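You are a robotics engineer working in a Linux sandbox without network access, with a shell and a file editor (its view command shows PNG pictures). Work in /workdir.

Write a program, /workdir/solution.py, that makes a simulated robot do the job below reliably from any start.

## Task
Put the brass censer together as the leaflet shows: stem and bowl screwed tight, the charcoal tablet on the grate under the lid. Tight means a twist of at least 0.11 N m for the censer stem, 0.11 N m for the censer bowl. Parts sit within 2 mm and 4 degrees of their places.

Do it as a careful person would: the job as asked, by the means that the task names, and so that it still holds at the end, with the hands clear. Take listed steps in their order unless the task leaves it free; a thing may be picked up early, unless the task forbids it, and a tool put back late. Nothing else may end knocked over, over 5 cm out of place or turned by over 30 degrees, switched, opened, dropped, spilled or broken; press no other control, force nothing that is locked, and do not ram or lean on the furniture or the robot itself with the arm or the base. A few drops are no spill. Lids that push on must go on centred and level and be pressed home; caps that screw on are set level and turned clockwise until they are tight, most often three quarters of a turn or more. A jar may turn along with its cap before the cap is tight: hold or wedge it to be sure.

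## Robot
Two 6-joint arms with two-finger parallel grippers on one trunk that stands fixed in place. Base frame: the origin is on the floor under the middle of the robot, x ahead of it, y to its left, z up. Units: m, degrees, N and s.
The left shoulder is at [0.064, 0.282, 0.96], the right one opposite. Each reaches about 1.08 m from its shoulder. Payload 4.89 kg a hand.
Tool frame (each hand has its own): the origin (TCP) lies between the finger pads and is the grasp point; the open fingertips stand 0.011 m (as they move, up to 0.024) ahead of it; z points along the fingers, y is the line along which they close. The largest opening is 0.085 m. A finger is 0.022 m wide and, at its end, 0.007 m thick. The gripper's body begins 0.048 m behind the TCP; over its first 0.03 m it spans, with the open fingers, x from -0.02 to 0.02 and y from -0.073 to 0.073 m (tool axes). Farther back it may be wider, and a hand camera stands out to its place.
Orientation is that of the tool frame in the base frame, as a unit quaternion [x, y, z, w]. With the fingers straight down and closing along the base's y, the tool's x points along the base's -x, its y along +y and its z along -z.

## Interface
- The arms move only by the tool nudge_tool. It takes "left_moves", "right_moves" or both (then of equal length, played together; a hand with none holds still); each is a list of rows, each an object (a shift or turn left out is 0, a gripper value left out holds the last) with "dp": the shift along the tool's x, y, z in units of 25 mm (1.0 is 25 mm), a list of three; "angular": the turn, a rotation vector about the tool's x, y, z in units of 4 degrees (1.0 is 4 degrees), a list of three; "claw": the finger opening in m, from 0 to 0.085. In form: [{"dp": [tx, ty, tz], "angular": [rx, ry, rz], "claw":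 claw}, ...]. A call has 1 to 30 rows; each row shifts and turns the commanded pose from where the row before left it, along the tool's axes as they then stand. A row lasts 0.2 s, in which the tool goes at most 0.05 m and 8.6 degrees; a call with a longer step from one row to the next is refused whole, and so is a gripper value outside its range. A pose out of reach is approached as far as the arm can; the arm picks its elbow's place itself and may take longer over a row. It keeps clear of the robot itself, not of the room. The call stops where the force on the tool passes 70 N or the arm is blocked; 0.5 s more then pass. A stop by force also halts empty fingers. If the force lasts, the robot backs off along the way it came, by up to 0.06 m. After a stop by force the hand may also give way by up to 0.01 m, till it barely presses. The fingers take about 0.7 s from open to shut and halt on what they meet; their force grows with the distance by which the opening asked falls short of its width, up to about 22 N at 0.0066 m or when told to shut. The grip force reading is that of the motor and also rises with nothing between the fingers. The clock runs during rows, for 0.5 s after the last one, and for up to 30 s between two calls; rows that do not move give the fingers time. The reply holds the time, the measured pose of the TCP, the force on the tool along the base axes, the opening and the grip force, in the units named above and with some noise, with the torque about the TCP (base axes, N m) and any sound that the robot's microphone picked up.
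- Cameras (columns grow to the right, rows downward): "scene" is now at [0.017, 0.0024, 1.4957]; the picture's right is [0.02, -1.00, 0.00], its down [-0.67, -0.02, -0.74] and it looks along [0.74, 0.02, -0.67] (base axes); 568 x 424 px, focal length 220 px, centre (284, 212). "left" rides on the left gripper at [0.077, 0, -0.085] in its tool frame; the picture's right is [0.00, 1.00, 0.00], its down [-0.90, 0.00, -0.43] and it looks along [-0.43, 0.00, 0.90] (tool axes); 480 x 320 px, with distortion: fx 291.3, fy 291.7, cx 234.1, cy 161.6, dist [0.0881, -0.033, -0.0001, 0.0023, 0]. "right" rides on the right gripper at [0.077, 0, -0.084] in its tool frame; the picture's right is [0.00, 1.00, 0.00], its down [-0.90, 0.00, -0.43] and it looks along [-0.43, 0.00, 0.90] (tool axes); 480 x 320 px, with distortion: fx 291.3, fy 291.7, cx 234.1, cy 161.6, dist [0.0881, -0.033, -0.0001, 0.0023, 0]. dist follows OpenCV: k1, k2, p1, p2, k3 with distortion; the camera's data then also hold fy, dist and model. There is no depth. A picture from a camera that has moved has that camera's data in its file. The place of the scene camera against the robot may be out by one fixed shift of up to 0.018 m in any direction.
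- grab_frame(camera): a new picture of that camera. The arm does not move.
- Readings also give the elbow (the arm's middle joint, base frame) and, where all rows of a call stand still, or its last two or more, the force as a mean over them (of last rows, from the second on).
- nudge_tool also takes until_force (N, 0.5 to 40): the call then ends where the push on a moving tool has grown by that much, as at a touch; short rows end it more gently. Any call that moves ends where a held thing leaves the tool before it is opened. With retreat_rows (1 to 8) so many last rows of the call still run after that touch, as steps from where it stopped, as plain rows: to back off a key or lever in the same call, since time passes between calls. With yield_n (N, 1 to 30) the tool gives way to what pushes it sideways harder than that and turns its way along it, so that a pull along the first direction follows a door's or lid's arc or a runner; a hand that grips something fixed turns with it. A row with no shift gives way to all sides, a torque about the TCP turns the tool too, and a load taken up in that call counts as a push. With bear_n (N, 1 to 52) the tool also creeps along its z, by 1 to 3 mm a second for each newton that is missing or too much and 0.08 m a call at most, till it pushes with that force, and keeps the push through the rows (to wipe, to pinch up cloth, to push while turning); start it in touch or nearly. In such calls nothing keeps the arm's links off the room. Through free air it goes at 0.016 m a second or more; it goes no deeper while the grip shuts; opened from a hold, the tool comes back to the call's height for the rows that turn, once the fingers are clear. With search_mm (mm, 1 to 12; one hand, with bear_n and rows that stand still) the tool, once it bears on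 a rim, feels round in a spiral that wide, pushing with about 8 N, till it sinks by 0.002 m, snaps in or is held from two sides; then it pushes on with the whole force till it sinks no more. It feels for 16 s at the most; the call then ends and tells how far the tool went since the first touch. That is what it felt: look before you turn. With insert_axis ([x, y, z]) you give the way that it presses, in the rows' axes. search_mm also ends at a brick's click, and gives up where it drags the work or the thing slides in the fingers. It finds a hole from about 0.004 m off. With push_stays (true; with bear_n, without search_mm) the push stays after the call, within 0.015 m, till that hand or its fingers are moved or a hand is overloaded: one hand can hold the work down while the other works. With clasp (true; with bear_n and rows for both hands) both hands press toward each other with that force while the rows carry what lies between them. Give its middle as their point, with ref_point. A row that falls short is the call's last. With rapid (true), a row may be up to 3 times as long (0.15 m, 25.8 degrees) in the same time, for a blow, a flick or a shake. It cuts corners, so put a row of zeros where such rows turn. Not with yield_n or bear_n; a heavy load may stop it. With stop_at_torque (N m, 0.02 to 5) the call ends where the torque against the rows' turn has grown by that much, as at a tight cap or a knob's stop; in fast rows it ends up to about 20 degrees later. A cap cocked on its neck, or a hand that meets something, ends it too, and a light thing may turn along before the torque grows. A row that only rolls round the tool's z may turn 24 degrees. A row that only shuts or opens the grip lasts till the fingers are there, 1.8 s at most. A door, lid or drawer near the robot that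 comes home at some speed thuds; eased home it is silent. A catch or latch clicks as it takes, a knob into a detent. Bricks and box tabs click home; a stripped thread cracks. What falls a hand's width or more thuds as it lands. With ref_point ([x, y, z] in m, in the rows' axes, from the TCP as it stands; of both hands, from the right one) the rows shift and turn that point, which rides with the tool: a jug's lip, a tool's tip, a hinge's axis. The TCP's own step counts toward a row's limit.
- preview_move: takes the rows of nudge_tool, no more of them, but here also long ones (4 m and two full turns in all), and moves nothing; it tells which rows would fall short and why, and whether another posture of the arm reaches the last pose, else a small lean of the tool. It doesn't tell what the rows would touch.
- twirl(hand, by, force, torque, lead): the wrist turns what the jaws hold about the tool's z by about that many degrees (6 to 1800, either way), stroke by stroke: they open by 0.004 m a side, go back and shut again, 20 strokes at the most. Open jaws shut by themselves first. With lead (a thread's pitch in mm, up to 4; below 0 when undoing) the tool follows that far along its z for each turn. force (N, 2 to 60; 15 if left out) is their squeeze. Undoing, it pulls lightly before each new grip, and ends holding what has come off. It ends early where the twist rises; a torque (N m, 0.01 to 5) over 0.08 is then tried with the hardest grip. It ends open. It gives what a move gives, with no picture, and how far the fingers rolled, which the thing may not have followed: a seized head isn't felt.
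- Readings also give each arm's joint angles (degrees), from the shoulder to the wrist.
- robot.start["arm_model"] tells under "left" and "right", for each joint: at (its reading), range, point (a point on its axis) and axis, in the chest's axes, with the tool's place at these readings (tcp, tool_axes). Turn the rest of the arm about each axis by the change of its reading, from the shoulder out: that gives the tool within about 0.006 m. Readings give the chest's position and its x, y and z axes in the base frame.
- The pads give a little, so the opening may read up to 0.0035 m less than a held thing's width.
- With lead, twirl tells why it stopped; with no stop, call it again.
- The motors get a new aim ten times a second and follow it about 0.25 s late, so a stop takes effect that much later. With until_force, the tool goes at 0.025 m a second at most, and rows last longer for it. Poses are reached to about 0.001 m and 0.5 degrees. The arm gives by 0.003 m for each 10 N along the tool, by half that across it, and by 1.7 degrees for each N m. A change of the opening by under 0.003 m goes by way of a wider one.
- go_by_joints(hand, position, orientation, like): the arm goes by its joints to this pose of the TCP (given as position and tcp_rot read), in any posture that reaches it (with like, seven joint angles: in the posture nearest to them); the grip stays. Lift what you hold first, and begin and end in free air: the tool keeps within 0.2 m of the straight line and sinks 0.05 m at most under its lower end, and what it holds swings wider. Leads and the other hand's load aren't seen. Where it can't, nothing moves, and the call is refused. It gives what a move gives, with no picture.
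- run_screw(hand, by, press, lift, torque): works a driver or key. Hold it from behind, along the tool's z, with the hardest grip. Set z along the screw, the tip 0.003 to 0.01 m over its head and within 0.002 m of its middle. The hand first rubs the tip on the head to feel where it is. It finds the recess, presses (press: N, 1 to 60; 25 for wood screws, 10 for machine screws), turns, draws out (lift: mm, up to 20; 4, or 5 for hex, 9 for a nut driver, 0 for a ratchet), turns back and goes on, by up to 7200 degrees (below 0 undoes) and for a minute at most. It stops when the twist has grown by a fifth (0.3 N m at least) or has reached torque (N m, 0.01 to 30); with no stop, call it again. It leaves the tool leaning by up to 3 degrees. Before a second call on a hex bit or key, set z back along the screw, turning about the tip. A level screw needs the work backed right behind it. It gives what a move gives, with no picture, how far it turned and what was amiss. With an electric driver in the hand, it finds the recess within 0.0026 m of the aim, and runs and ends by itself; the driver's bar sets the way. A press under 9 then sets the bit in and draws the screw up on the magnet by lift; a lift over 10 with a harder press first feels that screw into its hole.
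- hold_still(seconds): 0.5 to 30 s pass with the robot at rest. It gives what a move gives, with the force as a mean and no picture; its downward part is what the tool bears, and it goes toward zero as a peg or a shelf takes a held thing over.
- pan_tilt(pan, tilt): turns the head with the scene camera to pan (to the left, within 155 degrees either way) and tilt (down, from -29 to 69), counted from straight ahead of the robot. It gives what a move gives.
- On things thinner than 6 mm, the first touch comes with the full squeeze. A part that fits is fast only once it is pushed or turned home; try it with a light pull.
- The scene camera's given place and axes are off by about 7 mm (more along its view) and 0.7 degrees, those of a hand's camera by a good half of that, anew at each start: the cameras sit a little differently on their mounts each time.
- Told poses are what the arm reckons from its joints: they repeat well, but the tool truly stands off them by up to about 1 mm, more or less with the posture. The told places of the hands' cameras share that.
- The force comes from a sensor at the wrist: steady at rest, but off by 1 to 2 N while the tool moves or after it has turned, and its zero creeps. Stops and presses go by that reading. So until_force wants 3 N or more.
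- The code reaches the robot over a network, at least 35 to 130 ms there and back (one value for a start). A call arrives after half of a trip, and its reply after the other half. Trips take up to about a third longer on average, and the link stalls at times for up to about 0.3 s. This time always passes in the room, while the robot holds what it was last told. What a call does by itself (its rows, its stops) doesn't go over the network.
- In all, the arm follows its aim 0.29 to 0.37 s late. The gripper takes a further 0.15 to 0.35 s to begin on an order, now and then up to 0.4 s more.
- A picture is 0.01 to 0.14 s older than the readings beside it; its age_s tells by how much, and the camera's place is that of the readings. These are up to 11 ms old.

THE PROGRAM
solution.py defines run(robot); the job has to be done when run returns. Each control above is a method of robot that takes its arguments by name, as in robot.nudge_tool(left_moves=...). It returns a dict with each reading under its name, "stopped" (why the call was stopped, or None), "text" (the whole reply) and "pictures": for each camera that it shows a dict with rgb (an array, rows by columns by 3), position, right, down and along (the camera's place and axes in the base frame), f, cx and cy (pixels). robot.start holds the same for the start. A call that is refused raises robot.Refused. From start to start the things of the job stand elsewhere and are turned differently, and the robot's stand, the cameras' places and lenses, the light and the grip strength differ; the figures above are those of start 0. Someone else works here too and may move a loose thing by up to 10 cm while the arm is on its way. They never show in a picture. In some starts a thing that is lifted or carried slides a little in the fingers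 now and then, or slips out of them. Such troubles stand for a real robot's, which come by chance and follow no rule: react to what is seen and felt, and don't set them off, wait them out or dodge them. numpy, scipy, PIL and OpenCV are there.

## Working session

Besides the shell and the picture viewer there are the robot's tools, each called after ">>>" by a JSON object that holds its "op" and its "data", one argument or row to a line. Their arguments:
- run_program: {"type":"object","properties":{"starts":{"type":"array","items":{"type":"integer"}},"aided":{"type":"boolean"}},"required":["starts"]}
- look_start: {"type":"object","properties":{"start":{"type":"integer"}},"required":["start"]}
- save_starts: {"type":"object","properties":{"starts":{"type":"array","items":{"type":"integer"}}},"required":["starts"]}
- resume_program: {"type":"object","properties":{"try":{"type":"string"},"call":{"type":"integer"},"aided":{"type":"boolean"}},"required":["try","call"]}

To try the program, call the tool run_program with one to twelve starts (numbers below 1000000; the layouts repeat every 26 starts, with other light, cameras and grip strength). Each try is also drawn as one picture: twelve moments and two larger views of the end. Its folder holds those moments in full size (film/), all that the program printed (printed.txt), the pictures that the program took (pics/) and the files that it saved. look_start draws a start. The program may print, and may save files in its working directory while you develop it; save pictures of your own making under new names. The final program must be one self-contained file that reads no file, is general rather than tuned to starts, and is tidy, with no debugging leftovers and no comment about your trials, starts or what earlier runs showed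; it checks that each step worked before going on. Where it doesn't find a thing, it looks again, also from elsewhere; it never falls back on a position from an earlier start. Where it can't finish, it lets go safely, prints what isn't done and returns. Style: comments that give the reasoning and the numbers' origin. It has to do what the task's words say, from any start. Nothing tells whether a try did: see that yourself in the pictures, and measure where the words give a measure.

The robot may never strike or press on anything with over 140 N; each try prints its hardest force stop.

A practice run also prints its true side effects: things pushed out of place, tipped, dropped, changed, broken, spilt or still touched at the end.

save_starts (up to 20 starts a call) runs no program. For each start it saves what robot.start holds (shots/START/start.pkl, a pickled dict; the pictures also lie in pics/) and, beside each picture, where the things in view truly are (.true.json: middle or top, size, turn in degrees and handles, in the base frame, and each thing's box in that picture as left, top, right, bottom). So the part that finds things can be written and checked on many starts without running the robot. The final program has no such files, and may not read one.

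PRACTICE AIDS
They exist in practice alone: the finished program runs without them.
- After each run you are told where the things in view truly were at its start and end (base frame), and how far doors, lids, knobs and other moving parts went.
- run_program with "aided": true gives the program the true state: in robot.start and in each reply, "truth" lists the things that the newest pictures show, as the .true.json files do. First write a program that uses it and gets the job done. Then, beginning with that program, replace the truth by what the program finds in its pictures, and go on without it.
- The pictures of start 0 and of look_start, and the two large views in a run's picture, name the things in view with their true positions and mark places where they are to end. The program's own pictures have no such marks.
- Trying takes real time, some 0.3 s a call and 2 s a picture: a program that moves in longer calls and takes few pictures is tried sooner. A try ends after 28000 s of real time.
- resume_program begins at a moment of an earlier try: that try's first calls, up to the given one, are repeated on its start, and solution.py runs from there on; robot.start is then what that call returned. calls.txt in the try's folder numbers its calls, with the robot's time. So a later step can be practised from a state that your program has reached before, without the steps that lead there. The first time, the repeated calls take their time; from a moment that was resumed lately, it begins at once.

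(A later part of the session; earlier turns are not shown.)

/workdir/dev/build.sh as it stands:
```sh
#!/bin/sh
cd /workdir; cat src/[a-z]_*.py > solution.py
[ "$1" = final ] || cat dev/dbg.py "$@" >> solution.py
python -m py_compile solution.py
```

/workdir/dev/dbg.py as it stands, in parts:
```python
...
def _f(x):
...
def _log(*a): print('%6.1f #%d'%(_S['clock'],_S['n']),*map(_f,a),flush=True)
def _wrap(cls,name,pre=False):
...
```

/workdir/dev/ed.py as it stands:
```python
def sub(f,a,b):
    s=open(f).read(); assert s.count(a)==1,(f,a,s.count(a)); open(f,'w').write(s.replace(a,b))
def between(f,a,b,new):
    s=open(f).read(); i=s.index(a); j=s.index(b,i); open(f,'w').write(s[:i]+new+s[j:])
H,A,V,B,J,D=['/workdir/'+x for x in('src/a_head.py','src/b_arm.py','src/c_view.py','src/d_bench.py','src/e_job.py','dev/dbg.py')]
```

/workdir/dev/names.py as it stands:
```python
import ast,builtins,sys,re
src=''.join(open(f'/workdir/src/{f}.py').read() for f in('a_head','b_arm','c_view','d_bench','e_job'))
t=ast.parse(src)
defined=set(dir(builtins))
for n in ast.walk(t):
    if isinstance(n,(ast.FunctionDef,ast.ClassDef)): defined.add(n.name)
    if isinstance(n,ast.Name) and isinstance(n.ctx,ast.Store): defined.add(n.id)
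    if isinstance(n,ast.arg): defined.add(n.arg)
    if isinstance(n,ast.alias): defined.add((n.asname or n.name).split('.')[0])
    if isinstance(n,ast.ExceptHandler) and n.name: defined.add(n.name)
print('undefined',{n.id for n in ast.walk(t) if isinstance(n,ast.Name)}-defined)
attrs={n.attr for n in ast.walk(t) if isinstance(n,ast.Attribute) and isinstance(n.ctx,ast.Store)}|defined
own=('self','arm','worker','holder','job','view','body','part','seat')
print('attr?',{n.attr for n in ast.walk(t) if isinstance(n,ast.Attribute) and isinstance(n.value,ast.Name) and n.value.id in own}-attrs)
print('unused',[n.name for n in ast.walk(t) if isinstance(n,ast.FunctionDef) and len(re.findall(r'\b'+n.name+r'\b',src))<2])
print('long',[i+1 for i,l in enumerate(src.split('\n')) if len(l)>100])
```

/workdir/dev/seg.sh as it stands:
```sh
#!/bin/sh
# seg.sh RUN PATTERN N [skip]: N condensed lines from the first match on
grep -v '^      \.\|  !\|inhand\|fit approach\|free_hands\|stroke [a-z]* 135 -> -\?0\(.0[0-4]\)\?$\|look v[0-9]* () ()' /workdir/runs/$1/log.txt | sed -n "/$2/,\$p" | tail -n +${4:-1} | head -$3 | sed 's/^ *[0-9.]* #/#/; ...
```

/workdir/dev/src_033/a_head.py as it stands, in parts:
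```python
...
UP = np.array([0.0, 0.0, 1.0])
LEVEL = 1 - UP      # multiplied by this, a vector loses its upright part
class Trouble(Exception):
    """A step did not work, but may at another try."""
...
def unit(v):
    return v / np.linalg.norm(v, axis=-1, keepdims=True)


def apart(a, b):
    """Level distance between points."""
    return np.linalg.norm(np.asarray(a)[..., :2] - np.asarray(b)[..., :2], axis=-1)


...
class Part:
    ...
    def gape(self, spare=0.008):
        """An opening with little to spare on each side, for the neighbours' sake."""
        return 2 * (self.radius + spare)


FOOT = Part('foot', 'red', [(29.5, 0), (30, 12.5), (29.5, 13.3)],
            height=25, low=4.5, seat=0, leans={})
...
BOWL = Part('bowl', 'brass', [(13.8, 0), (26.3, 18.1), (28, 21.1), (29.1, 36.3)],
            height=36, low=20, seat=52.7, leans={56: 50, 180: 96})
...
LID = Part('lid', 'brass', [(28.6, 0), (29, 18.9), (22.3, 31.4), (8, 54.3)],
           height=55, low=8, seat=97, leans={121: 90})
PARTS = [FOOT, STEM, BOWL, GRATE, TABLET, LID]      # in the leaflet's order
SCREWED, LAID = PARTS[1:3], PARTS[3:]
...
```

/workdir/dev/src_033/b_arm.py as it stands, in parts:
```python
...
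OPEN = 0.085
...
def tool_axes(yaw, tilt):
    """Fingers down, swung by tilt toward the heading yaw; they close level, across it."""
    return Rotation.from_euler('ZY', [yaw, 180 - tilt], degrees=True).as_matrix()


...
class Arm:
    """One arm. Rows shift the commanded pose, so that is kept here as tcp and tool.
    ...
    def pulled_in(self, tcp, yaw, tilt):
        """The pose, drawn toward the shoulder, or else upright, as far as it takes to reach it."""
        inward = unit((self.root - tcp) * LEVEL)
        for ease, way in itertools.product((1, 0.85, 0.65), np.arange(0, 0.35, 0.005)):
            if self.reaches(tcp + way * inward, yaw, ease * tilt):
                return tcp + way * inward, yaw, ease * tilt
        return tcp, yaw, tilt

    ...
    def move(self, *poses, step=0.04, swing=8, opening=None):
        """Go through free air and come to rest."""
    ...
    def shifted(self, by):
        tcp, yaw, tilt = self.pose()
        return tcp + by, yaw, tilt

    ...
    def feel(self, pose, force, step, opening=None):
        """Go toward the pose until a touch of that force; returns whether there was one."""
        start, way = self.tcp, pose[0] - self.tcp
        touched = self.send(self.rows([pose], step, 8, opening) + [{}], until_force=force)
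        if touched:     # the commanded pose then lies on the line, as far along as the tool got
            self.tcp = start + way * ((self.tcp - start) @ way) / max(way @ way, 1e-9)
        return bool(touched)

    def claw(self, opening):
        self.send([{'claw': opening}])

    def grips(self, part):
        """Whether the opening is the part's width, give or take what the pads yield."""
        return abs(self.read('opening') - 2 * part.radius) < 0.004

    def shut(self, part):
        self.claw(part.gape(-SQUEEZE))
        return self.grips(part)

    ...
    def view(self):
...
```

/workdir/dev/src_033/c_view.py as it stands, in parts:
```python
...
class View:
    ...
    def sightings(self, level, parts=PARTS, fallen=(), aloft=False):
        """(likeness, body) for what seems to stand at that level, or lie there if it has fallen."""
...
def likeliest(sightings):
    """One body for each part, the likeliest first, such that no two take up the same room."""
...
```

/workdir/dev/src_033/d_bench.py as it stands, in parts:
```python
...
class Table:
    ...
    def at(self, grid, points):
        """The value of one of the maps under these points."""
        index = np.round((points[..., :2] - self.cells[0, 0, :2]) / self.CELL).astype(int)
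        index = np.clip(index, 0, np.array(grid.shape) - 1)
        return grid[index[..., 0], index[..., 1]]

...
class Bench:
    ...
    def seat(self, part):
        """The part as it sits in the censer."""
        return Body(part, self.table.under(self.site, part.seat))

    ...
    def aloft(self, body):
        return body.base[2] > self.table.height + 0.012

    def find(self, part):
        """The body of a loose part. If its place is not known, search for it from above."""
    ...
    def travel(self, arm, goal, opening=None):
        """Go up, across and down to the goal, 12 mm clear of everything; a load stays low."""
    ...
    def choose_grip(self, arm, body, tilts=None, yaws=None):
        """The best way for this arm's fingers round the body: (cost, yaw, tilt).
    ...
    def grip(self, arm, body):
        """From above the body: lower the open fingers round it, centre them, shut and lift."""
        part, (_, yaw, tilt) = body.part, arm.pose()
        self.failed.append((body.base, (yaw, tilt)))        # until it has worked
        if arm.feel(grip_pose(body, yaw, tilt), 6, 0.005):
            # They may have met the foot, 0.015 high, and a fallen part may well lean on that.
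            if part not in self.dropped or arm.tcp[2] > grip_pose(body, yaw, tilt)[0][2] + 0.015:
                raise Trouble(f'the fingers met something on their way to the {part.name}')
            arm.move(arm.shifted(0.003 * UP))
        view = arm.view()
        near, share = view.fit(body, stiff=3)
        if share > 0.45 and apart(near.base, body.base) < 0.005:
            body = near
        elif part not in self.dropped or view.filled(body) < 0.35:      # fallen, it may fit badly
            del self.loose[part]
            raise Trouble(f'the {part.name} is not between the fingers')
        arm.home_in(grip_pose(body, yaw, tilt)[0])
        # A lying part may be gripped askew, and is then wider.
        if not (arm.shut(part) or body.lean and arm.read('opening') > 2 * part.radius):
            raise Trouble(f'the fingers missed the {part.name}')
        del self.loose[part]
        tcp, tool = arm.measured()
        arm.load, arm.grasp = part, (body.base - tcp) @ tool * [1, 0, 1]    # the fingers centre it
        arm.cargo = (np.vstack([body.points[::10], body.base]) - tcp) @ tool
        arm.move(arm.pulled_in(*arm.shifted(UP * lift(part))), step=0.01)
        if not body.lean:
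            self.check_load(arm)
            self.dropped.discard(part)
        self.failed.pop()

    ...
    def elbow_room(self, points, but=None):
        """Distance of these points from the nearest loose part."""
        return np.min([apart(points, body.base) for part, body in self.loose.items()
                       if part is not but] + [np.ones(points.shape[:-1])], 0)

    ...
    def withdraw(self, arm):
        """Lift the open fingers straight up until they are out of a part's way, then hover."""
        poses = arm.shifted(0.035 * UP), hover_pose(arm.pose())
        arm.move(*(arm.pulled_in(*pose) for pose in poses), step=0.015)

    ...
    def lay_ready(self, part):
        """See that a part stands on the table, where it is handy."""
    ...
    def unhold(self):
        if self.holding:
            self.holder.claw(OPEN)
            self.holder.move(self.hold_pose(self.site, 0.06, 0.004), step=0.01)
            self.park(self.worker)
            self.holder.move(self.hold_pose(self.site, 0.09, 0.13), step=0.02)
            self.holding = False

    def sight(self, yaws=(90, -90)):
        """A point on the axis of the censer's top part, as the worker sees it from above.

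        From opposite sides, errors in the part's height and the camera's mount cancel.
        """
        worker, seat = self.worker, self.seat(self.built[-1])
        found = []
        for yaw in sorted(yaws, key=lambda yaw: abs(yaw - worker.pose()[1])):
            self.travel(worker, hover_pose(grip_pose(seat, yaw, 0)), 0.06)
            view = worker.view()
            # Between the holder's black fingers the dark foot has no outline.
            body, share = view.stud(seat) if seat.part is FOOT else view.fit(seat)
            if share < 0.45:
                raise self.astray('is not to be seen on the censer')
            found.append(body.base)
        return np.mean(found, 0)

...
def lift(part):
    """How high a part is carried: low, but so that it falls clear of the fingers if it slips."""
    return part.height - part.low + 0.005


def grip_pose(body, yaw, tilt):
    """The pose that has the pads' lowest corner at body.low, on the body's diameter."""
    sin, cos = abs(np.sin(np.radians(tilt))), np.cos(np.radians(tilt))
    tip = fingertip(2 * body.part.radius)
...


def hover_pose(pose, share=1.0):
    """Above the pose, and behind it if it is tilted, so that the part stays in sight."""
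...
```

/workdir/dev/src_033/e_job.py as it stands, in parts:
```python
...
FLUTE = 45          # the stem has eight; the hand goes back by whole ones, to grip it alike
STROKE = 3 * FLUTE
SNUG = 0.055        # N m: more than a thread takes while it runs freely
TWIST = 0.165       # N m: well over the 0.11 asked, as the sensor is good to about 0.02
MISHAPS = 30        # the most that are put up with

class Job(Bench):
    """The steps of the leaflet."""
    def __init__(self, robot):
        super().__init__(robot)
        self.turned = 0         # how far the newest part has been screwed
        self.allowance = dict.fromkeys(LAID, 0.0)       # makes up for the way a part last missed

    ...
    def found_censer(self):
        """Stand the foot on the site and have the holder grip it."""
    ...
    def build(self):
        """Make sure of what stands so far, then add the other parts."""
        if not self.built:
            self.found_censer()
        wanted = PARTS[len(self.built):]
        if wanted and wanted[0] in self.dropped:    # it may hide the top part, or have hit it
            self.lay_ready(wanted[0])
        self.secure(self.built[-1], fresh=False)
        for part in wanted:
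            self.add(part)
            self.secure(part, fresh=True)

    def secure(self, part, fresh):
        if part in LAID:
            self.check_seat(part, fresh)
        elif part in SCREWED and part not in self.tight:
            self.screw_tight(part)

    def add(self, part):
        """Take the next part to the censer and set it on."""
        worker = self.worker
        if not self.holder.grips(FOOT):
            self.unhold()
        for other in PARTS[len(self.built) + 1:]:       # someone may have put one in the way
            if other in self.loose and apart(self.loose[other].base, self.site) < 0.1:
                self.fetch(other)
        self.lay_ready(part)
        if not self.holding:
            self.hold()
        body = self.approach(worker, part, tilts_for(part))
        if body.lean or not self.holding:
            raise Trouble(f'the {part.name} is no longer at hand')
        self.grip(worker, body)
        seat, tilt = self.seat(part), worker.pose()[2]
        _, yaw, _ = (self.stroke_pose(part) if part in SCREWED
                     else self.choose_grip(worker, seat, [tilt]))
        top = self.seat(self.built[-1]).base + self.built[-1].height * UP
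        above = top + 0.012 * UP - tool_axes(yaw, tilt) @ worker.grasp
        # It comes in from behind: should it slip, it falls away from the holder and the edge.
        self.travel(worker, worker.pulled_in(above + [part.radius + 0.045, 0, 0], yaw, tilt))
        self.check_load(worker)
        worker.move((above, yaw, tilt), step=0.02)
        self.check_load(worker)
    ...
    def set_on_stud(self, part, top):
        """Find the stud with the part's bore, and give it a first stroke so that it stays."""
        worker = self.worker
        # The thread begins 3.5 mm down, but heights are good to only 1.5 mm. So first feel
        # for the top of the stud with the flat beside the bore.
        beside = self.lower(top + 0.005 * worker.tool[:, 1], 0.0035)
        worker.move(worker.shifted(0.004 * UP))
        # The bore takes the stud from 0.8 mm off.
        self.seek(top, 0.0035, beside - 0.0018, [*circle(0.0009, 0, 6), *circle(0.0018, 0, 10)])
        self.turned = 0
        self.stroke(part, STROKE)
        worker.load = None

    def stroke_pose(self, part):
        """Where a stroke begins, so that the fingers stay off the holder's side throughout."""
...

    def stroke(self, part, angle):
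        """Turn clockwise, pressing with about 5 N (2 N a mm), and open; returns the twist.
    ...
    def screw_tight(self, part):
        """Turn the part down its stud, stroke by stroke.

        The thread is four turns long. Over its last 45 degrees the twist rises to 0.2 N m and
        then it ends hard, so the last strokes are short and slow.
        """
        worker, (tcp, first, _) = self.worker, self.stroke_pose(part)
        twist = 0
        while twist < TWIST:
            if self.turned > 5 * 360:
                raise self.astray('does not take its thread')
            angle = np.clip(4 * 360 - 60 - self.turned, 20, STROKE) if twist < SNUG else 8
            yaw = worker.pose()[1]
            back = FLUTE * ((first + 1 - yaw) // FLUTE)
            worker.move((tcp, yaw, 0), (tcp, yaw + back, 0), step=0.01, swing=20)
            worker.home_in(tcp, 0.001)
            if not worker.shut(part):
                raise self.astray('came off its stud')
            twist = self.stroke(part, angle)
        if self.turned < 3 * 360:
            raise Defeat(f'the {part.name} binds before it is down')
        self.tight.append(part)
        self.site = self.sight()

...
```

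View /workdir/runs/034_start110/film.png

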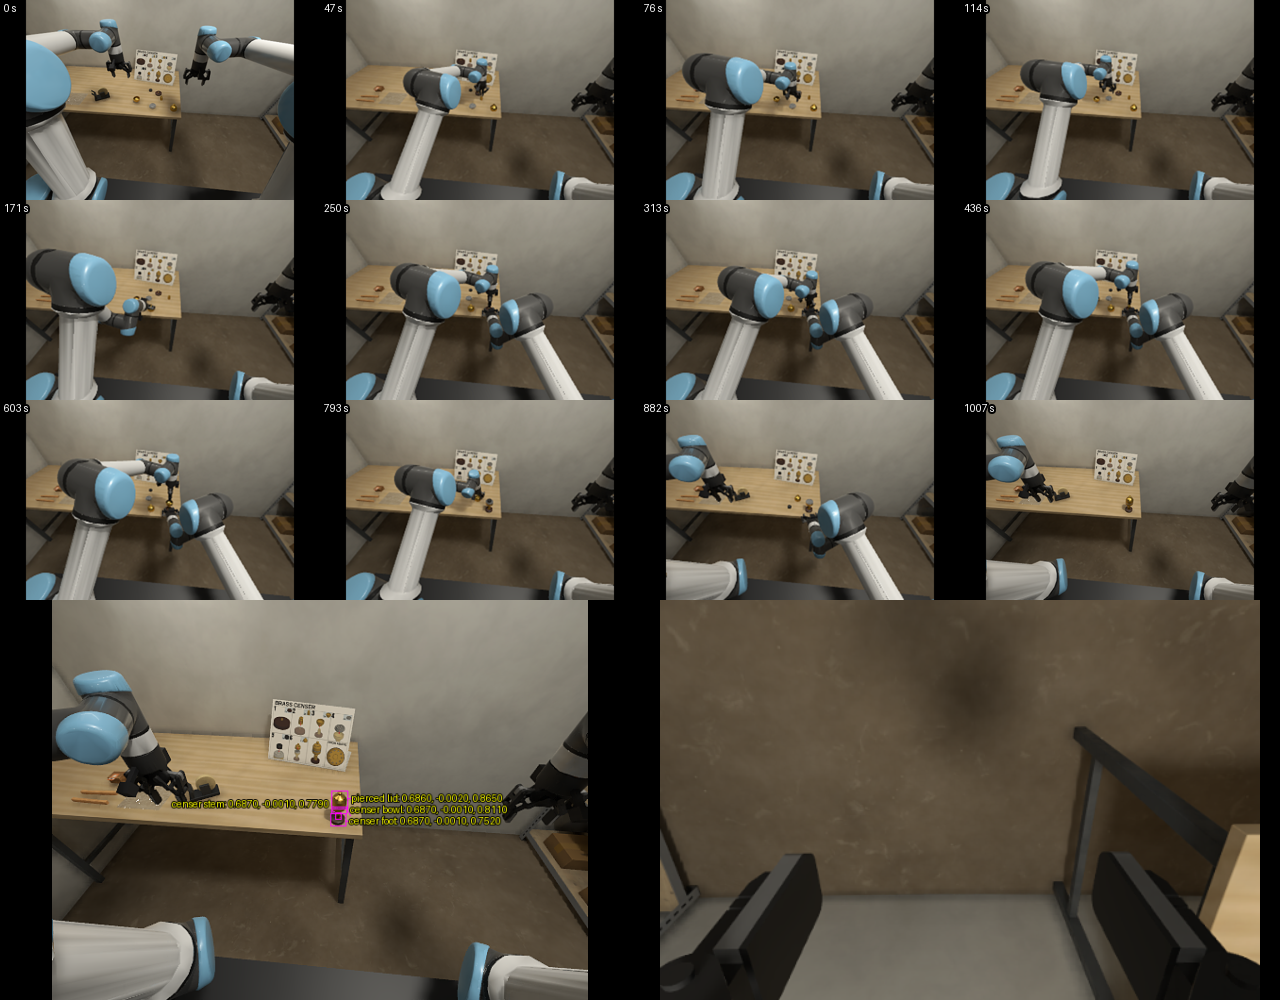

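```bash
cd /workdir; cp solution.py dev/solution_034.py; sh dev/seg.sh 033_start58 'DROP stem' 30 41; echo ------; sh dev/seg.sh 033_start70 'DROP lid' 40; grep -n 'truth censer foot' runs/033_start70/log.txt runs/033_start58/log.txt| cut -c1-120
```

```text
#145 look v39 (stem[849.7, 88.3, 740.9]) ()
#145 >> add stem 
#145 >> unhold 
#145 >> hold 
#151 stud foot[680.1, 121.0, 739.1] -> (foot[680.1, 121.0, 739.1] 0)
#151 >> astray is not to be seen on the 
Trying again: the foot is not to be seen on the censer.
#152 >> unhold 
#156 >> unhold 
#161 look v42 (foot[827.6, 81.1, 738.1]) ()
#161 choose_site -> [680.0, 80.0, 739.1]
#163 look v43 (stem[849.6, 74.3, 739.1] L91 H174) ()
#163 >> unhold 
#165 look v44 (foot[826.8, 81.2, 738.6]) ()
#167 look v45 (stem[806.4, 96.0, 739.1] L91 H302) ()
#167 >> unhold 
#169 look v46 (foot[827.4, 80.9, 738.6]) ()
#171 look v47 (stem[839.2, 57.9, 739.1] L91 H112) ()
#171 >> unhold 
#173 look v48 (foot[827.1, 81.2, 738.6]) ()
#175 look v49 (stem[825.3, 103.6, 739.1] L91 H263) ()
#175 >> unhold 
#177 look v50 (foot[827.3, 80.7, 738.6]) ()
#179 look v51 (stem[819.7, 54.5, 739.1] L91 H87) ()
Trying again: the foot is not where it was seen.
#180 >> unhold 
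#180 >> unhold 
#182 look v52 (foot[826.9, 81.1, 738.6]) ()
#182 choose_site -> [680.0, 100.0, 739.1]
#184 look v53 (stem[842.4, 98.6, 739.1] L91 H214) ()
------
DROP lid 16
Trying again: dropped.
#448 look v93 (lid[770.3, 86.4, 740.1] L121 H23) ()
#448 >> unhold 
#452 >> stand_up lid 
#456 look v94 (lid[763.8, 87.9, 740.1] L121 H10) ()
#457 >> grip left lid[763.8, 87.9, 740.1] L121 H10 
#459 fit grip v95 lid[763.8, 87.9, 740.1] L121 H10 d [1.9, -1.6, -0.3] 0.3833
#462 >> set_down left {yaws:[-45336.3, 14663.7] suits:<function Bench.stand_up.<locals>.<lambda> at 0x7f453edb4fe0>}
#462 spare_place left 15.1 [-45336.3, 14663.7] <function Bench.stand_up.<locals>.<lambda> at 0x7f453edb4fe0> -> [860.0, 
#463 >> put_down left 
#467 look v96 (lid[852.6, 167.4, 739.7]) ()
#469 fit sight v97 tablet[725.1, 91.1, 840.1] d [0.0, 0.0, 0.0] 0
#469 >> astray is not to be seen on the 
Trying again: the tablet is not to be seen on the censer.
#469 >> unhold 
#473 look v99 (tablet[817.6, 59.0, 739.5]) ()
#473 >> unhold 
#473 >> fetch tablet 
#475 look v100 (tablet[818.6, 59.4, 739.9]) ()
#475 >> grip left tablet[818.7, 59.4, 739.7] 
#477 fit grip v101 tablet[818.7, 59.4, 739.7] d [-0.1, -0.1, -0.1] 0.7167
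#482 fit check_load v102 tablet[818.4, 59.5, 754.4] d [0.2, -0.0, -0.0] 0.9783
#482 >> set_down left 
#482 spare_place left -10 None None -> [800.0, -40.0, 739.7]
#483 >> put_down left 
#487 look v103 (tablet[799.7, -40.7, 739.4]) ()
#489 fit sight v104 grate[725.1, 91.1, 822.7] d [0.0, 0.0, 0.0] 0
#489 >> astray is not to be seen on the 
Trying again: the grate is not to be seen on the censer.
#489 >> unhold 
#491 look v105 (grate[747.6, 88.3, 824.5]) ()
#491 >> fetch grate 
#493 look v106 (grate[748.4, 88.5, 824.0]) ()
#493 >> grip left grate[748.4, 88.5, 824.0] 
#495 fit grip v107 grate[748.4, 88.5, 824.0] d [-0.1, -0.2, -0.6] 0.9333
#498 fit check_load v108 grate[747.8, 88.5, 841.5] d [0.0, 0.1, -0.0] 0.9375
#498 >> set_down left 
#498 spare_place left -10 None None -> [760.0, 240.0, 739.7]
#499 >> put_down left 
runs/033_start70/log.txt:167: 201.0 #101    truth censer foot [0.726, 0.09, 0.753] -53 0
```

```bash
cd /workdir && grep -ho "sound[^}]*" runs/03[0-3]_start*/log.txt | sed 's/[0-9.]\+//g' | cut -c1-70 | sort | uniq -c | sort -rn | head -5
cat > /tmp/e1.py <<'EOF'
import sys; sys.path.insert(0,'/workdir/dev')
from ed import *
sub(B,"""        arm.move(arm.pulled_in(*arm.shifted(UP * lift(part))), step=0.01)
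        if not body.lean:""","""        if self.tight and not self.aloft(body):     # lifted under the bowl, it would tip the censer
            under = max(BOWL.radius + 0.01 - apart(body.points, self.site).min(), 0)
            out = under * unit((body.base - self.site) * LEVEL)
            arm.move(arm.shifted(out + 0.002 * UP), step=0.005)
        arm.move(arm.pulled_in(*arm.shifted(UP * lift(part))), step=0.01)
        if not body.lean:""")
sub(B,"""    def sight(self, yaws=(90, -90)):""","""    def bring_back(self):
        \"\"\"If the censer was pushed while it stood free, slide it back to its site.\"\"\"
        self.unhold()
        worker, part, site = self.worker, self.tight[-1], self.site
        for yaw in 0, 60, -60:      # the camera looks 45 degrees down, and so under the bowl
            behind = self.table.under(site, 0.17) + 0.12 * tool_axes(yaw, 0)[:, 0]
            self.travel(worker, worker.pulled_in(behind, yaw, 20), OPEN)
            foot = likeliest(worker.view().sightings(self.table.height, [FOOT])).get(FOOT)
            if foot:
                break
        if not foot or apart(foot.base, site) < 0.006:      # a sight from above finds it that near
            return
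        self.site = foot.base       # until the hand is over it, as it has to keep clear of it there
        pose = grip_pose(self.seat(part), *self.choose_grip(worker, self.seat(part))[1:])
        self.travel(worker, hover_pose(pose), part.gape())
        self.site = site
        if worker.feel(pose, 6, 0.005) or not worker.shut(part):
            raise Trouble('the fingers missed the censer')
        back, up = (site - foot.base) * LEVEL, 0.002 * UP
        worker.move(*map(worker.shifted, (up, up + back, back)), step=0.005)
        worker.claw(part.gape())
        self.withdraw(worker)

    def sight(self, yaws=(90, -90)):""")
sub(J,"""            self.found_censer()
        wanted = PARTS[len(self.built):]
        if wanted and wanted[0] in self.dropped:    # it may hide the top part, or have hit it
            self.lay_ready(wanted[0])
        self.secure(self.built[-1], fresh=False)
        for part in wanted:
            self.add(part)
            self.secure(part, fresh=True)
""","""            self.found_censer()
        if self.tight and not self.holder.grips(FOOT):
            self.bring_back()
        for part in self.dropped.intersection(PARTS[len(self.built):][:1]):
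            self.recover(part)      # first, as it may hide the top part or have hit it
        self.secure(self.built[-1], fresh=False)
        for part in PARTS[len(self.built):]:
            self.add(part)
            self.secure(part, fresh=True)

    def recover(self, part):
        \"\"\"Lay a slipped part ready, unless it stands on its stud: the thread may have caught.\"\"\"
        body = self.find(part)
        if part in LAID or body.lean or apart(body.base, self.site) > 0.004 or self.turned > FUTILE:
            self.lay_ready(part)
        else:
            self.travel(self.worker, hover_pose(self.stroke_pose(part)), part.gape())
            self.built.append(self.loose.pop(part).part)
            self.dropped.remove(part)
""")
sub(J,"""        self.grip(worker, body)
        seat, tilt""","""        self.grip(worker, body)
        self.turned = 0
        seat, tilt""")
sub(J,"""        self.turned = 0
        self.stroke(part, STROKE)""","""        self.stroke(part, STROKE)""")
sub(J,"if self.turned > 5 * 360:","if self.turned > FUTILE:")
sub(J,"""STROKE = 3 * FLUTE
""","""STROKE = 3 * FLUTE
THREAD = 4 * 360    # the length of both threads, from where they catch
FUTILE = 6 * 360    # a part that is still loose by then has not caught
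""")
sub(J,"np.clip(4 * 360 - 60 - self.turned","np.clip(THREAD - 60 - self.turned")
sub(J,"if self.turned < 3 * 360:","if self.turned < THREAD - 360:")
sub(J,"""        The thread is four turns long. Over its last 45 degrees the twist rises to 0.2 N m and
        then it ends hard, so the last strokes are short and slow.""","""        Over the thread's last 45 degrees the twist rises to 0.2 N m and then it ends hard, so
        the last strokes are short and slow.""")
EOF
python /tmp/e1.py && sh dev/build.sh final && python dev/names.py
grep -h 'stroke' runs/031_start*/log.txt | head -32 | awk '{printf "%s:%s ", $5,$7} END{print ""}'
```

```text
undefined set()
attr? set()
unused ['run']
long []
135:0.04 135:0.02 135:0 135:0.03 135:0.01 135:0.02 135:0.03 135:0.03 135:0.04 135:0.02 30:0.03 20:0.01 20:0.03 20:0.13 8:0.2 135:0.05 135:0.04 135:0.01 135:0.02 135:0.03 135:0.03 135:0.02 135:0.03 135:0.02 135:0.04 30:0.02 20:0.03 20:0.06 8:0.13 8:0.18 135:0 135:0.02 
```

```bash
cd /workdir && grep -hoi "crack\|thud\|click" runs/03[0-3]_start*/log.txt | sort | uniq -c
cat > dev/h3.py <<'EOF'

# ---- harness: screwed parts fall right over the stud; the censer is pushed while it stands free
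_move=Arm.move; _fell=set()
def _mv(self,*poses,**k):
    if self.load in SCREWED and sys._getframe(1).f_code.co_name=='add' and k.get('step')==0.02 and self.load not in _fell:
        p=self.load; _fell.add(p)
        rng=np.random.default_rng(int(abs(self.tcp).sum()*1e5))
        tcp,yaw,tilt=poses[0]
        _move(self,poses[0],(tcp+[*rng.normal(0,.001,2),-rng.uniform(0,.01)],yaw,tilt),step=.02)
        self.claw(p.gape(.002)); print('DROP',p.name,round(1e3*apart(tcp,self.tcp),1)); self.shut(p)
        raise Trouble('dropped')
    _move(self,*poses,**k)
Arm.move=_mv
_sec=Job.secure; _pushed=set()
def _secure(self,part,fresh):
    _sec(self,part,fresh)
    rng=np.random.default_rng(int(abs(self.site).sum()*1e6))
    if part in(FOOT,LID) or part in _pushed: return
    _pushed.add(part)
    if rng.random()<.4: return
    while True:
        d=rng.uniform(.01,.1); a=rng.uniform(-1.6,1.6); by=d*np.array([np.cos(a),np.sin(a),0])
        if self.elbow_room(self.site+by)>.08 and self.table.at(self.table.room,self.site+by)>.05: break
    self.unhold(); w,p=self.worker,self.tight[-1]
    pose=grip_pose(self.seat(p),*self.choose_grip(w,self.seat(p))[1:])
    self.travel(w,hover_pose(pose),p.gape()); w.feel(pose,6,.005); w.shut(p)
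    w.move(*map(w.shifted,(.002*UP,by+.002*UP,by)),step=.005); w.claw(p.gape()); self.withdraw(w)
    print('DROP','push',part.name,_f(by),_f(self.site+by))
    if rng.random()<.5: raise Trouble('dropped')
Job.secure=_secure
_wrap(Job,'bring_back',True); _wrap(Job,'recover',True)
_lk=likeliest
def likeliest(s):
    s=list(s); r=_lk(s)
    if sys._getframe(1).f_code.co_name=='bring_back': _log('foot?',s)
    return r
MISHAPS=20
_p0=print
def print(*a,**k):
    if 'dropped' in str(a[0]) or 'slipped' in str(a[0]) or a[0]=='DROP' or traceback.extract_stack(limit=2)[0].name in('_log','call'): _print(*a,file=_LOG,flush=True)
    else: _p0(*a,**k)
EOF
sh dev/build.sh dev/h3.py
```

```text
      5 thud
```

>>> {"op": "run_program", "data": {
  "starts": [58,70,49,50,51,54,55,60],
  "aided": true
}}

```text
start 58: the program ran to its end; ended at 965 s after 452 calls; force stops 0; side effects: none; picture: runs/035_start58/film.png
truly, at the start (base frame, m): censer foot middle [0.881, 0.101, 0.752], turned 25.0 degrees; censer grate middle [0.708, 0.134, 0.75], turned 87.0 degrees; charcoal tablet middle [0.918, 0.18, 0.747], turned -98.0 degrees; pierced lid middle [0.7, -0.041, 0.767], turned -161.0 degrees; censer stem middle [0.803, 0.068, 0.761], turned 177.0 degrees; censer bowl middle [0.763, 0.279, 0.758], turned 5.0 degrees
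truly, at the end (base frame, m): censer foot middle [0.679, 0.117, 0.752], turned 18.0 degrees; censer grate middle [0.679, 0.117, 0.833], turned 86.0 degrees; charcoal tablet middle [0.678, 0.117, 0.848], turned -107.0 degrees; pierced lid middle [0.679, 0.117, 0.865], turned -150.0 degrees; censer stem middle [0.679, 0.117, 0.779], turned -78.0 degrees; censer bowl middle [0.679, 0.117, 0.811], turned 90.0 degrees
Trying again: the tablet is off its seat.
The censer is together.

start 70: the program ran to its end; ended at 1245 s after 577 calls; force stops 0; side effects: none; picture: runs/035_start70/film.png
truly, at the start (base frame, m): censer foot middle [0.885, 0.246, 0.752], turned -40.0 degrees; censer grate middle [0.732, -0.005, 0.75], turned 78.0 degrees; charcoal tablet middle [0.798, 0.206, 0.747], turned 37.0 degrees; pierced lid middle [0.968, 0.024, 0.767], turned 178.0 degrees; censer stem middle [0.712, 0.225, 0.761], turned 0.0 degrees; censer bowl middle [0.823, 0.048, 0.758], turned -151.0 degrees; long tape strip middle [0.805, 0.605, 0.827], its own corners [[0.806, 0.621, 0.845], [0.79, 0.612, 0.845], [0.803, 0.59, 0.809], [0.819, 0.599, 0.809]], 69% lying open; tape holder middle [0.836, 0.551, 0.791], turned -150.0 degrees
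truly, at the end (base frame, m): censer foot middle [0.721, 0.091, 0.752], turned -51.0 degrees; censer grate middle [0.72, 0.091, 0.833], turned 85.0 degrees; charcoal tablet middle [0.72, 0.092, 0.848], turned 25.0 degrees; pierced lid middle [0.72, 0.091, 0.865], turned 28.0 degrees; censer stem middle [0.721, 0.091, 0.779], turned 94.0 degrees; censer bowl middle [0.721, 0.091, 0.811], turned 43.0 degrees
Trying again: the stem is not to be seen on the censer.
Trying again: the bowl is not to be seen on the censer.
Trying again: the tablet is off its seat.
The censer is together.

start 49: the program ran to its end; ended at 977 s after 463 calls; force stops 0; side effects: none; picture: runs/035_start49/film.png
truly, at the start (base frame, m): censer foot middle [0.802, 0.109, 0.752], turned -98.0 degrees; censer grate middle [0.904, 0.264, 0.75], turned 3.0 degrees; charcoal tablet middle [0.68, 0.186, 0.747], turned 158.0 degrees; pierced lid middle [0.726, 0.01, 0.767], turned 121.0 degrees; censer stem middle [0.901, 0.052, 0.761], turned 155.0 degrees; censer bowl middle [0.88, 0.39, 0.758], turned 165.0 degrees
truly, at the end (base frame, m): censer foot middle [0.686, 0.095, 0.752], turned -103.0 degrees; censer grate middle [0.685, 0.094, 0.833], turned -12.0 degrees; charcoal tablet middle [0.685, 0.095, 0.848], turned 151.0 degrees; pierced lid middle [0.685, 0.095, 0.865], turned 127.0 degrees; censer bowl middle [0.686, 0.095, 0.811], turned -128.0 degrees
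Trying again: the stem is not between the fingers.
The censer is together.

start 50: the program ran to its end; ended at 848 s after 391 calls; force stops 0; side effects: none; picture: runs/035_start50/film.png
truly, at the start (base frame, m): censer foot middle [0.832, -0.072, 0.752], turned 56.0 degrees; censer grate middle [0.771, 0.066, 0.75], turned -63.0 degrees; charcoal tablet middle [0.879, 0.1, 0.747], turned -40.0 degrees; pierced lid middle [0.937, -0.043, 0.767], turned -60.0 degrees; censer stem middle [0.842, 0.312, 0.761], turned 139.0 degrees; censer bowl middle [0.69, 0.261, 0.758], turned 12.0 degrees; tape holder middle [0.786, 0.551, 0.791], turned -150.0 degrees
truly, at the end (base frame, m): censer foot middle [0.687, -0.059, 0.752], turned -37.0 degrees; censer grate middle [0.687, -0.059, 0.833], turned -74.0 degrees; charcoal tablet middle [0.687, -0.058, 0.848], turned -55.0 degrees; pierced lid middle [0.686, -0.058, 0.865], turned 126.0 degrees; censer stem middle [0.687, -0.059, 0.779], turned -144.0 degrees; censer bowl middle [0.687, -0.059, 0.811], turned 98.0 degrees; tape holder middle [0.786, 0.551, 0.791], turned -150.0 degrees
The censer is together.

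start 51: the program ran to its end; ended at 726 s after 344 calls; force stops 0; side effects: none; picture: runs/035_start51/film.png
truly, at the start (base frame, m): censer foot middle [0.685, -0.022, 0.752], turned 58.0 degrees; censer grate middle [0.705, -0.126, 0.75], turned 4.0 degrees; charcoal tablet middle [0.831, -0.159, 0.747], turned 0.0 degrees; pierced lid middle [0.951, -0.174, 0.767], turned -135.0 degrees; censer stem middle [0.808, -0.031, 0.761], turned 3.0 degrees; censer bowl middle [0.925, -0.051, 0.758], turned 13.0 degrees; long tape strip middle [0.755, 0.455, 0.827], its own corners [[0.756, 0.471, 0.845], [0.74, 0.462, 0.845], [0.753, 0.44, 0.809], [0.769, 0.449, 0.809]], 69% lying open; tape holder middle [0.786, 0.401, 0.791], turned -150.0 degrees
truly, at the end (base frame, m): censer foot middle [0.685, 0.089, 0.752], turned 71.0 degrees; censer grate middle [0.705, -0.126, 0.75], turned 4.0 degrees; charcoal tablet middle [0.831, -0.159, 0.747], turned 0.0 degrees; pierced lid middle [0.951, -0.174, 0.767], turned -135.0 degrees; censer stem middle [0.685, 0.089, 0.779], turned 70.0 degrees; censer bowl middle [0.685, 0.089, 0.815], turned 114.0 degrees; tape holder middle [0.786, 0.401, 0.791], turned -150.0 degrees
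Trying again: the bowl is not where it was seen.
Trying again: the fingers missed the bowl.
Trying again: the fingers missed the bowl.
Trying again: the fingers missed the bowl.
Trying again: the fingers missed the bowl.
Trying again: the right arm did not arrive: stopped in row 3 (right hand): the held thing left the tool; the commanded pose is now the measured one.
Trying again: the fingers missed the bowl.
Trying again: the bowl is not where it was seen.
Trying again: the fingers missed the bowl.
Trying again: the fingers missed the bowl.
Trying again: the fingers missed the bowl.
Trying again: the bowl is not where it was seen.
Stopped: too many mishaps.
Not done: bowl, grate, tablet, lid.

start 54: the program ran to its end; ended at 1240 s after 695 calls; force stops 0; side effects: none; picture: runs/035_start54/film.png
truly, at the start (base frame, m): censer foot middle [0.794, -0.045, 0.752], turned -99.0 degrees; censer grate middle [0.993, -0.019, 0.75], turned 24.0 degrees; charcoal tablet middle [0.864, 0.083, 0.747], turned 33.0 degrees; pierced lid middle [1.043, 0.151, 0.767], turned 90.0 degrees; censer stem middle [0.755, 0.135, 0.761], turned 163.0 degrees; censer bowl middle [0.917, 0.241, 0.758], turned 84.0 degrees; long tape strip middle [0.805, 0.605, 0.827], its own corners [[0.806, 0.621, 0.845], [0.79, 0.612, 0.845], [0.803, 0.59, 0.809], [0.819, 0.599, 0.809]], 69% lying open; tape holder middle [0.836, 0.551, 0.791], turned -150.0 degrees
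truly, at the end (base frame, m): censer foot middle [0.727, -0.04, 0.752], turned -56.0 degrees; censer grate middle [0.739, 0.12, 0.75], turned 66.0 degrees; charcoal tablet middle [0.864, 0.083, 0.747], turned 33.0 degrees; pierced lid middle [1.043, 0.151, 0.767], turned 90.0 degrees; censer stem middle [0.727, -0.04, 0.779], turned -104.0 degrees; censer bowl middle [0.727, -0.04, 0.811], turned 166.0 degrees; long tape strip middle [0.805, 0.605, 0.827], its own corners [[0.806, 0.621, 0.845], [0.79, 0.612, 0.845], [0.803, 0.59, 0.809], [0.819, 0.599, 0.809]], 69% lying open
Trying again: the grate does not go down to its seat.
Trying again: the grate does not go down to its seat.
Trying again: the grate does not go down to its seat.
Trying again: the grate does not go down to its seat.
Trying again: the grate does not go down to its seat.
Trying again: the grate does not go down to its seat.
Trying again: the grate does not go down to its seat.
Trying again: the grate does not go down to its seat.
Trying again: the grate does not go down to its seat.
Stopped: too many mishaps.
Not done: grate, tablet, lid.

start 55: the program ran to its end; ended at 1377 s after 604 calls; force stops 0; side effects: none; picture: runs/035_start55/film.png
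truly, at the start (base frame, m): censer foot middle [0.89, -0.12, 0.752], turned 4.0 degrees; censer grate middle [0.798, -0.044, 0.75], turned 66.0 degrees; charcoal tablet middle [1.05, -0.067, 0.747], turned 76.0 degrees; pierced lid middle [0.745, 0.106, 0.767], turned 175.0 degrees; censer stem middle [0.961, 0.306, 0.761], turned -29.0 degrees; censer bowl middle [0.786, 0.297, 0.758], turned -141.0 degrees; long tape strip middle [0.805, 0.555, 0.827], its own corners [[0.806, 0.571, 0.845], [0.79, 0.562, 0.845], [0.803, 0.54, 0.809], [0.819, 0.549, 0.809]], 69% lying open; tape holder middle [0.836, 0.501, 0.791], turned -150.0 degrees
truly, at the end (base frame, m): censer foot middle [0.736, 0.206, 0.752], turned 144.0 degrees; censer grate middle [0.736, 0.207, 0.833], turned 139.0 degrees; charcoal tablet middle [0.737, 0.207, 0.848], turned 156.0 degrees; pierced lid middle [0.737, 0.206, 0.865], turned -175.0 degrees; censer stem middle [0.736, 0.206, 0.779], turned 61.0 degrees; censer bowl middle [0.736, 0.206, 0.811], turned -61.0 degrees; long tape strip middle [0.805, 0.555, 0.827], its own corners [[0.806, 0.571, 0.845], [0.79, 0.562, 0.845], [0.803, 0.54, 0.809], [0.819, 0.549, 0.809]], 69% lying open
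Trying again: the stem is not to be seen on the censer.
The censer is together.

start 60: the program ran to its end; ended at 973 s after 478 calls; force stops 0; side effects: none; picture: runs/035_start60/film.png
truly, at the start (base frame, m): censer foot middle [0.818, 0.081, 0.752], turned 65.0 degrees; censer grate middle [0.703, 0.041, 0.75], turned -137.0 degrees; charcoal tablet middle [0.851, -0.205, 0.747], turned -146.0 degrees; pierced lid middle [0.893, -0.124, 0.767], turned -135.0 degrees; censer stem middle [0.704, -0.221, 0.761], turned 73.0 degrees; censer bowl middle [0.91, 0.203, 0.758], turned 176.0 degrees; tape holder middle [0.786, 0.401, 0.791], turned -150.0 degrees
truly, at the end (base frame, m): censer foot middle [0.681, -0.096, 0.752], turned 56.0 degrees; censer grate middle [0.681, -0.096, 0.833], turned -130.0 degrees; pierced lid middle [0.681, -0.096, 0.865], turned -129.0 degrees; censer stem middle [0.681, -0.096, 0.779], turned -71.0 degrees; censer bowl middle [0.681, -0.096, 0.811], turned -172.0 degrees; tape holder middle [0.786, 0.401, 0.791], turned -150.0 degrees
Trying again: the right arm did not arrive: stopped in row 18 (right hand): the held thing left the tool; the commanded pose is now the measured one.
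Trying again: the fingers missed the stem.
Trying again: the fingers missed the stem.
The censer is together.
```

```bash
cd /workdir; sh dev/seg.sh 035_start54 'add grate' 46; grep -h -A1 'DROP push' runs/035_start54/log.txt | grep DROP; grep 'sight ->\|sight (0)' runs/035_start54/log.txt | cut -c1-80
```

```text
#249 >> add grate 
#252 look v40 (grate[993.2, -18.6, 740.3]) ()
#252 >> grip left grate[993.2, -18.6, 740.3] 
#254 fit grip v41 grate[993.2, -18.6, 740.3] d [-0.2, 0.2, -0.5] 0.9
#258 fit check_load v42 grate[988.2, -16.3, 759.7] d [-1.0, 2.3, -0.0] 0.375
Trying again: the grate slipped in the fingers.
#261 look v43 (grate[989.8, -18.2, 740.2]) ()
#261 >> recover grate 
#261 >> add grate 
#263 look v44 (grate[989.9, -18.2, 740.0]) ()
#263 >> grip left grate[989.9, -18.2, 739.9] 
#265 fit grip v45 grate[989.9, -18.2, 739.9] d [-0.9, 0.4, -0.2] 0.7833
#269 fit check_load v46 grate[989.6, -18.3, 759.2] d [0.2, 0.1, -0.0] 0.42
Trying again: the grate slipped in the fingers.
#269 >> put_down left 
#273 look v47 (grate[990.4, -18.1, 739.9]) ()
#273 >> recover grate 
#273 >> add grate 
#275 look v48 (grate[990.5, -18.3, 740.0]) ()
#275 >> grip left grate[990.5, -18.3, 740.0] 
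#277 fit grip v49 grate[990.5, -18.3, 740.0] d [-0.3, 0.2, -0.2] 0.9333
#281 fit check_load v50 grate[990.3, -18.1, 759.7] d [0.0, 0.0, -0.0] 0.7347
#283 fit check_load v51 grate[794.0, -34.6, 840.5] d [-2.3, 1.3, -0.0] 0.4634
Trying again: the grate slipped in the fingers.
#283 >> set_down left 
#283 spare_place left -40 None None -> [760.0, 120.0, 740.0]
#284 >> put_down left 
#288 look v52 (grate[760.1, 118.6, 740.7]) ()
#288 >> recover grate 
#288 >> add grate 
#290 look v53 (grate[759.7, 118.7, 739.7]) ()
#290 >> grip left grate[759.8, 118.7, 739.6] 
#292 fit grip v54 grate[759.8, 118.7, 739.6] d [0.9, -0.0, -0.1] 1
#296 fit check_load v55 grate[760.4, 118.3, 758.8] d [-0.0, 0.1, -0.1] 0.9512
#298 fit check_load v56 grate[806.2, -42.2, 841.1] d [-0.1, 0.3, -0.1] 0.9
#300 fit check_load v57 grate[732.4, -41.7, 841.8] d [-0.2, 0.1, -0.1] 0.878
#309 lower [732.3, -41.4, 828.3] 0.0057 -> 0.00566
#315 lower [733.2, -41.4, 828.3] 0.0057 -> 0.005459
#319 lower [732.3, -40.5, 828.3] 0.0057 -> 0.005559
#322 lower [731.4, -41.4, 828.3] 0.0057 -> 0.005659
#325 lower [732.3, -42.3, 828.3] 0.0057 -> 0.005459
Trying again: the grate does not go down to its seat.
#326 >> set_down left 
#326 spare_place left -0.2236 None None -> [740.0, 120.0, 739.6]
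#327 >> put_down left 
#331 look v58 (grate[739.7, 119.4, 739.5]) ()
  89.6 #40 sight (0) -> [732.0, -40.4, 739.8]
 105.5 #46 sight -> [732.3, -40.7, 739.8]
 268.4 #124 sight -> [732.5, -40.7, 759.9]
 508.3 #249 sight -> [732.3, -41.4, 796.9]
```

```bash
cd /workdir && sh dev/seg.sh 035_start51 'DROP bowl' 22; echo; sh dev/seg.sh 035_start60 'DROP stem' 30; echo; grep -h 'DROP push\|foot?' runs/035_start*/log.txt | sed 's/^ *[0-9.]* #[0-9]* //; s/DROP push [a-z]* \[[^]]*\]/P/' | tr '\n' ' ' | sed 's/P /\nP /g' | cut -c1-150
```

```text
DROP bowl 0.7
Trying again: dropped.
#172 >> set_down right 
#172 spare_place right 0.1304 None None -> [800.0, -20.0, 740.7]
Trying again: the bowl slipped from the grip.
#176 look v32 (bowl[687.7, 94.8, 796.4] L56 H154) ()
#176 >> recover bowl 
#176 >> fetch bowl 
#178 look v33 (bowl[699.7, 80.4, 796.4] L56 H329) ()
#180 look v34 (bowl[685.1, 80.0, 796.4] L56 H241) ()
#182 truth stem [0.685, 0.09, 0.792] 71 1
#182 look v35 (bowl[689.9, 105.3, 796.4] L56 H86) ()
#184 look v36 (bowl[685.5, 105.7, 796.4] L56 H90) ()
#184 >> grip right bowl[685.5, 105.7, 796.4] L56 H90 
#186 fit grip v37 bowl[685.5, 105.7, 796.4] L56 H90 d [0.0, 8.2, 0.2] 0.3833
Trying again: the bowl slipped from the grip.
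#192 look v38 (bowl[679.0, 81.5, 796.4] L56 H222) ()
#192 >> recover bowl 
#192 >> fetch bowl 
#195 look v39 (bowl[671.7, 63.2, 796.4] L56 H240) ()
#197 look v40 (bowl[693.0, 98.8, 796.4] L56 H85) ()
#199 look v41 (bowl[686.4, 66.9, 796.4] L56 H63) ()

DROP stem 2.4
Trying again: dropped.
#110 look v31 (stem[731.5, -51.9, 741.6] L91 H219) ()
#110 >> recover stem 
#110 >> unhold 
#114 >> stand_up stem 
#118 look v32 (stem[728.6, -52.3, 741.6] L91 H206) ()
#119 >> grip right stem[728.6, -52.3, 741.6] L91 H206 
#122 fit grip v33 stem[728.6, -52.3, 741.6] L91 H206 d [-3.8, 0.5, 0.0] 0.4833
Trying again: the fingers missed the stem.
#128 >> recover stem 
#128 >> unhold 
#128 >> stand_up stem 
#130 look v34 (stem[710.4, -57.4, 741.6] L91 H8) ()
#132 look v35 (stem[710.1, -56.9, 741.6] L91 H7) ()
#132 >> fetch grate 
#134 >> unhold 
#136 look v37 (grate[749.7, -11.0, 741.4] bowl[731.2, 126.5, 742.0]) ()
#138 look v38 (grate[751.1, -11.4, 741.6]) ()
#138 >> grip right grate[751.1, -11.4, 741.6] 
#140 fit grip v39 grate[751.1, -11.4, 741.6] d [0.6, 0.0, -0.3] 1
#145 fit check_load v40 grate[751.6, -11.7, 759.4] d [0.3, 0.1, -0.0] 0.95
#145 >> set_down right 
#145 spare_place right 7.017e-15 None None -> [800.0, 20.0, 741.6]
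#146 >> put_down right 
#150 look v41 (grate[800.9, 19.1, 741.5]) ()
#150 >> unhold 
#150 >> stand_up stem 
#152 look v42 (stem[709.6, -57.0, 741.5] L91 H7) ()
#153 >> grip right stem[709.6, -57.0, 741.5] L91 H7 


P [720.4, -31.0, 793.6] foot? ((0.9 foot[719.6, -31.3, 740.3])) 
P [702.8, -9.9, 793.7] foot? ((0.9 foot[703.3, -10.2, 739.5])) 
P [783.5, 149.9, 758.3] foot? ((0.9167 foot[785.5, 148.5, 739.8])) 
P [805.0, 249.9, 793.5] foot? ((0.9 foot[804.4, 248.5, 740.0])) 
P [688.0, 71.2, 794.7] foot? ((0.8833 foot[687.9, 73.0, 738.8])) 
P [689.3, 140.6, 793.8] foot? ((0.9 foot[689.1, 141.7, 739.5])) 
P [764.6, 117.1, 758.8] foot? ((0.9 foot[766.9, 117.9, 739.1])) 
P [738.4, 116.5, 793.3] foot? ((0.9 foot[740.4, 117.4, 739.1])) 
```

```bash
cd /workdir && sh dev/seg.sh 035_start54 'DROP stem' 50 | grep -v 'stroke.* 20 ->' | head -44; grep 'truth censer \(foot\|stem\|bowl\)' runs/035_start54/log.txt | tail -8 | cut -c1-90
```

```text
DROP stem 1.3
Trying again: dropped.
#59 >> set_down left 
#59 spare_place left 7.017e-15 None None -> [740.0, 120.0, 740.5]
Trying again: the stem slipped from the grip.
#63 look v19 (stem[732.0, -38.8, 762.0]) ()
#63 >> recover stem 
#108 stroke stem 30 -> 0.01
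#120 stroke stem 8 -> 0.2
#122 fit sight v20 stem[732.3, -40.7, 758.2] d [-0.0, 1.5, 1.9] 0.7667
#124 fit sight v21 stem[732.3, -40.7, 758.2] d [0.3, -1.6, 1.3] 0.75
#124 sight -> [732.5, -40.7, 759.9]
#124 >> add bowl 
#126 look v22 (bowl[916.8, 241.6, 740.0]) ()
#126 >> grip left bowl[916.9, 241.6, 739.8] 
#128 fit grip v23 bowl[916.9, 241.6, 739.8] d [0.4, 0.1, -0.3] 1
#133 fit check_load v24 bowl[918.2, 242.4, 762.0] d [0.1, -0.1, 0.0] 1
#135 fit check_load v25 bowl[806.3, -40.4, 812.0] d [0.0, -0.1, 0.0] 0.9048
DROP bowl 0.6
Trying again: dropped.
#138 >> set_down left 
#138 spare_place left -0.109 None None -> [740.0, 120.0, 739.8]
#139 >> put_down left 
#143 look v26 (bowl[739.5, 120.5, 740.1]) ()
#143 >> recover bowl 
#143 >> add bowl 
#145 look v27 (bowl[739.8, 120.2, 740.0]) ()
#145 >> grip left bowl[739.8, 120.2, 740.1] 
#147 fit grip v28 bowl[739.8, 120.2, 740.1] d [0.6, -0.1, -0.3] 0.9333
#152 fit check_load v29 bowl[740.4, 120.1, 762.4] d [-0.1, 0.0, 0.0] 1
#154 fit check_load v30 bowl[806.5, -40.2, 812.3] d [-0.1, -0.1, 0.0] 0.881
#156 fit check_load v31 bowl[732.0, -39.3, 813.0] d [0.0, 0.0, 0.0] 0
Trying again: the bowl slipped in the fingers.
#156 >> set_down left 
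#156 spare_place left 7.016e-15 None None -> [740.0, 120.0, 740.1]
#157 >> put_down left 
#161 look v32 (bowl[739.4, 121.1, 740.2]) ()
#161 >> recover bowl 
#161 >> add bowl 
#163 look v33 (bowl[739.7, 121.1, 740.2]) ()
#163 >> grip left bowl[739.7, 121.1, 740.2] 
#165 fit grip v34 bowl[739.7, 121.1, 740.2] d [0.5, 0.1, -0.3] 0.9167
#170 fit check_load v35 bowl[740.2, 122.0, 762.6] d [0.1, -0.1, 0.0] 0.9762
#172 fit check_load v36 bowl[806.8, -39.3, 812.8] d [0.1, 0.1, 0.0] 0.878
  37.1 #18    truth censer foot [0.812, -0.023, 0.753] -97 0
```

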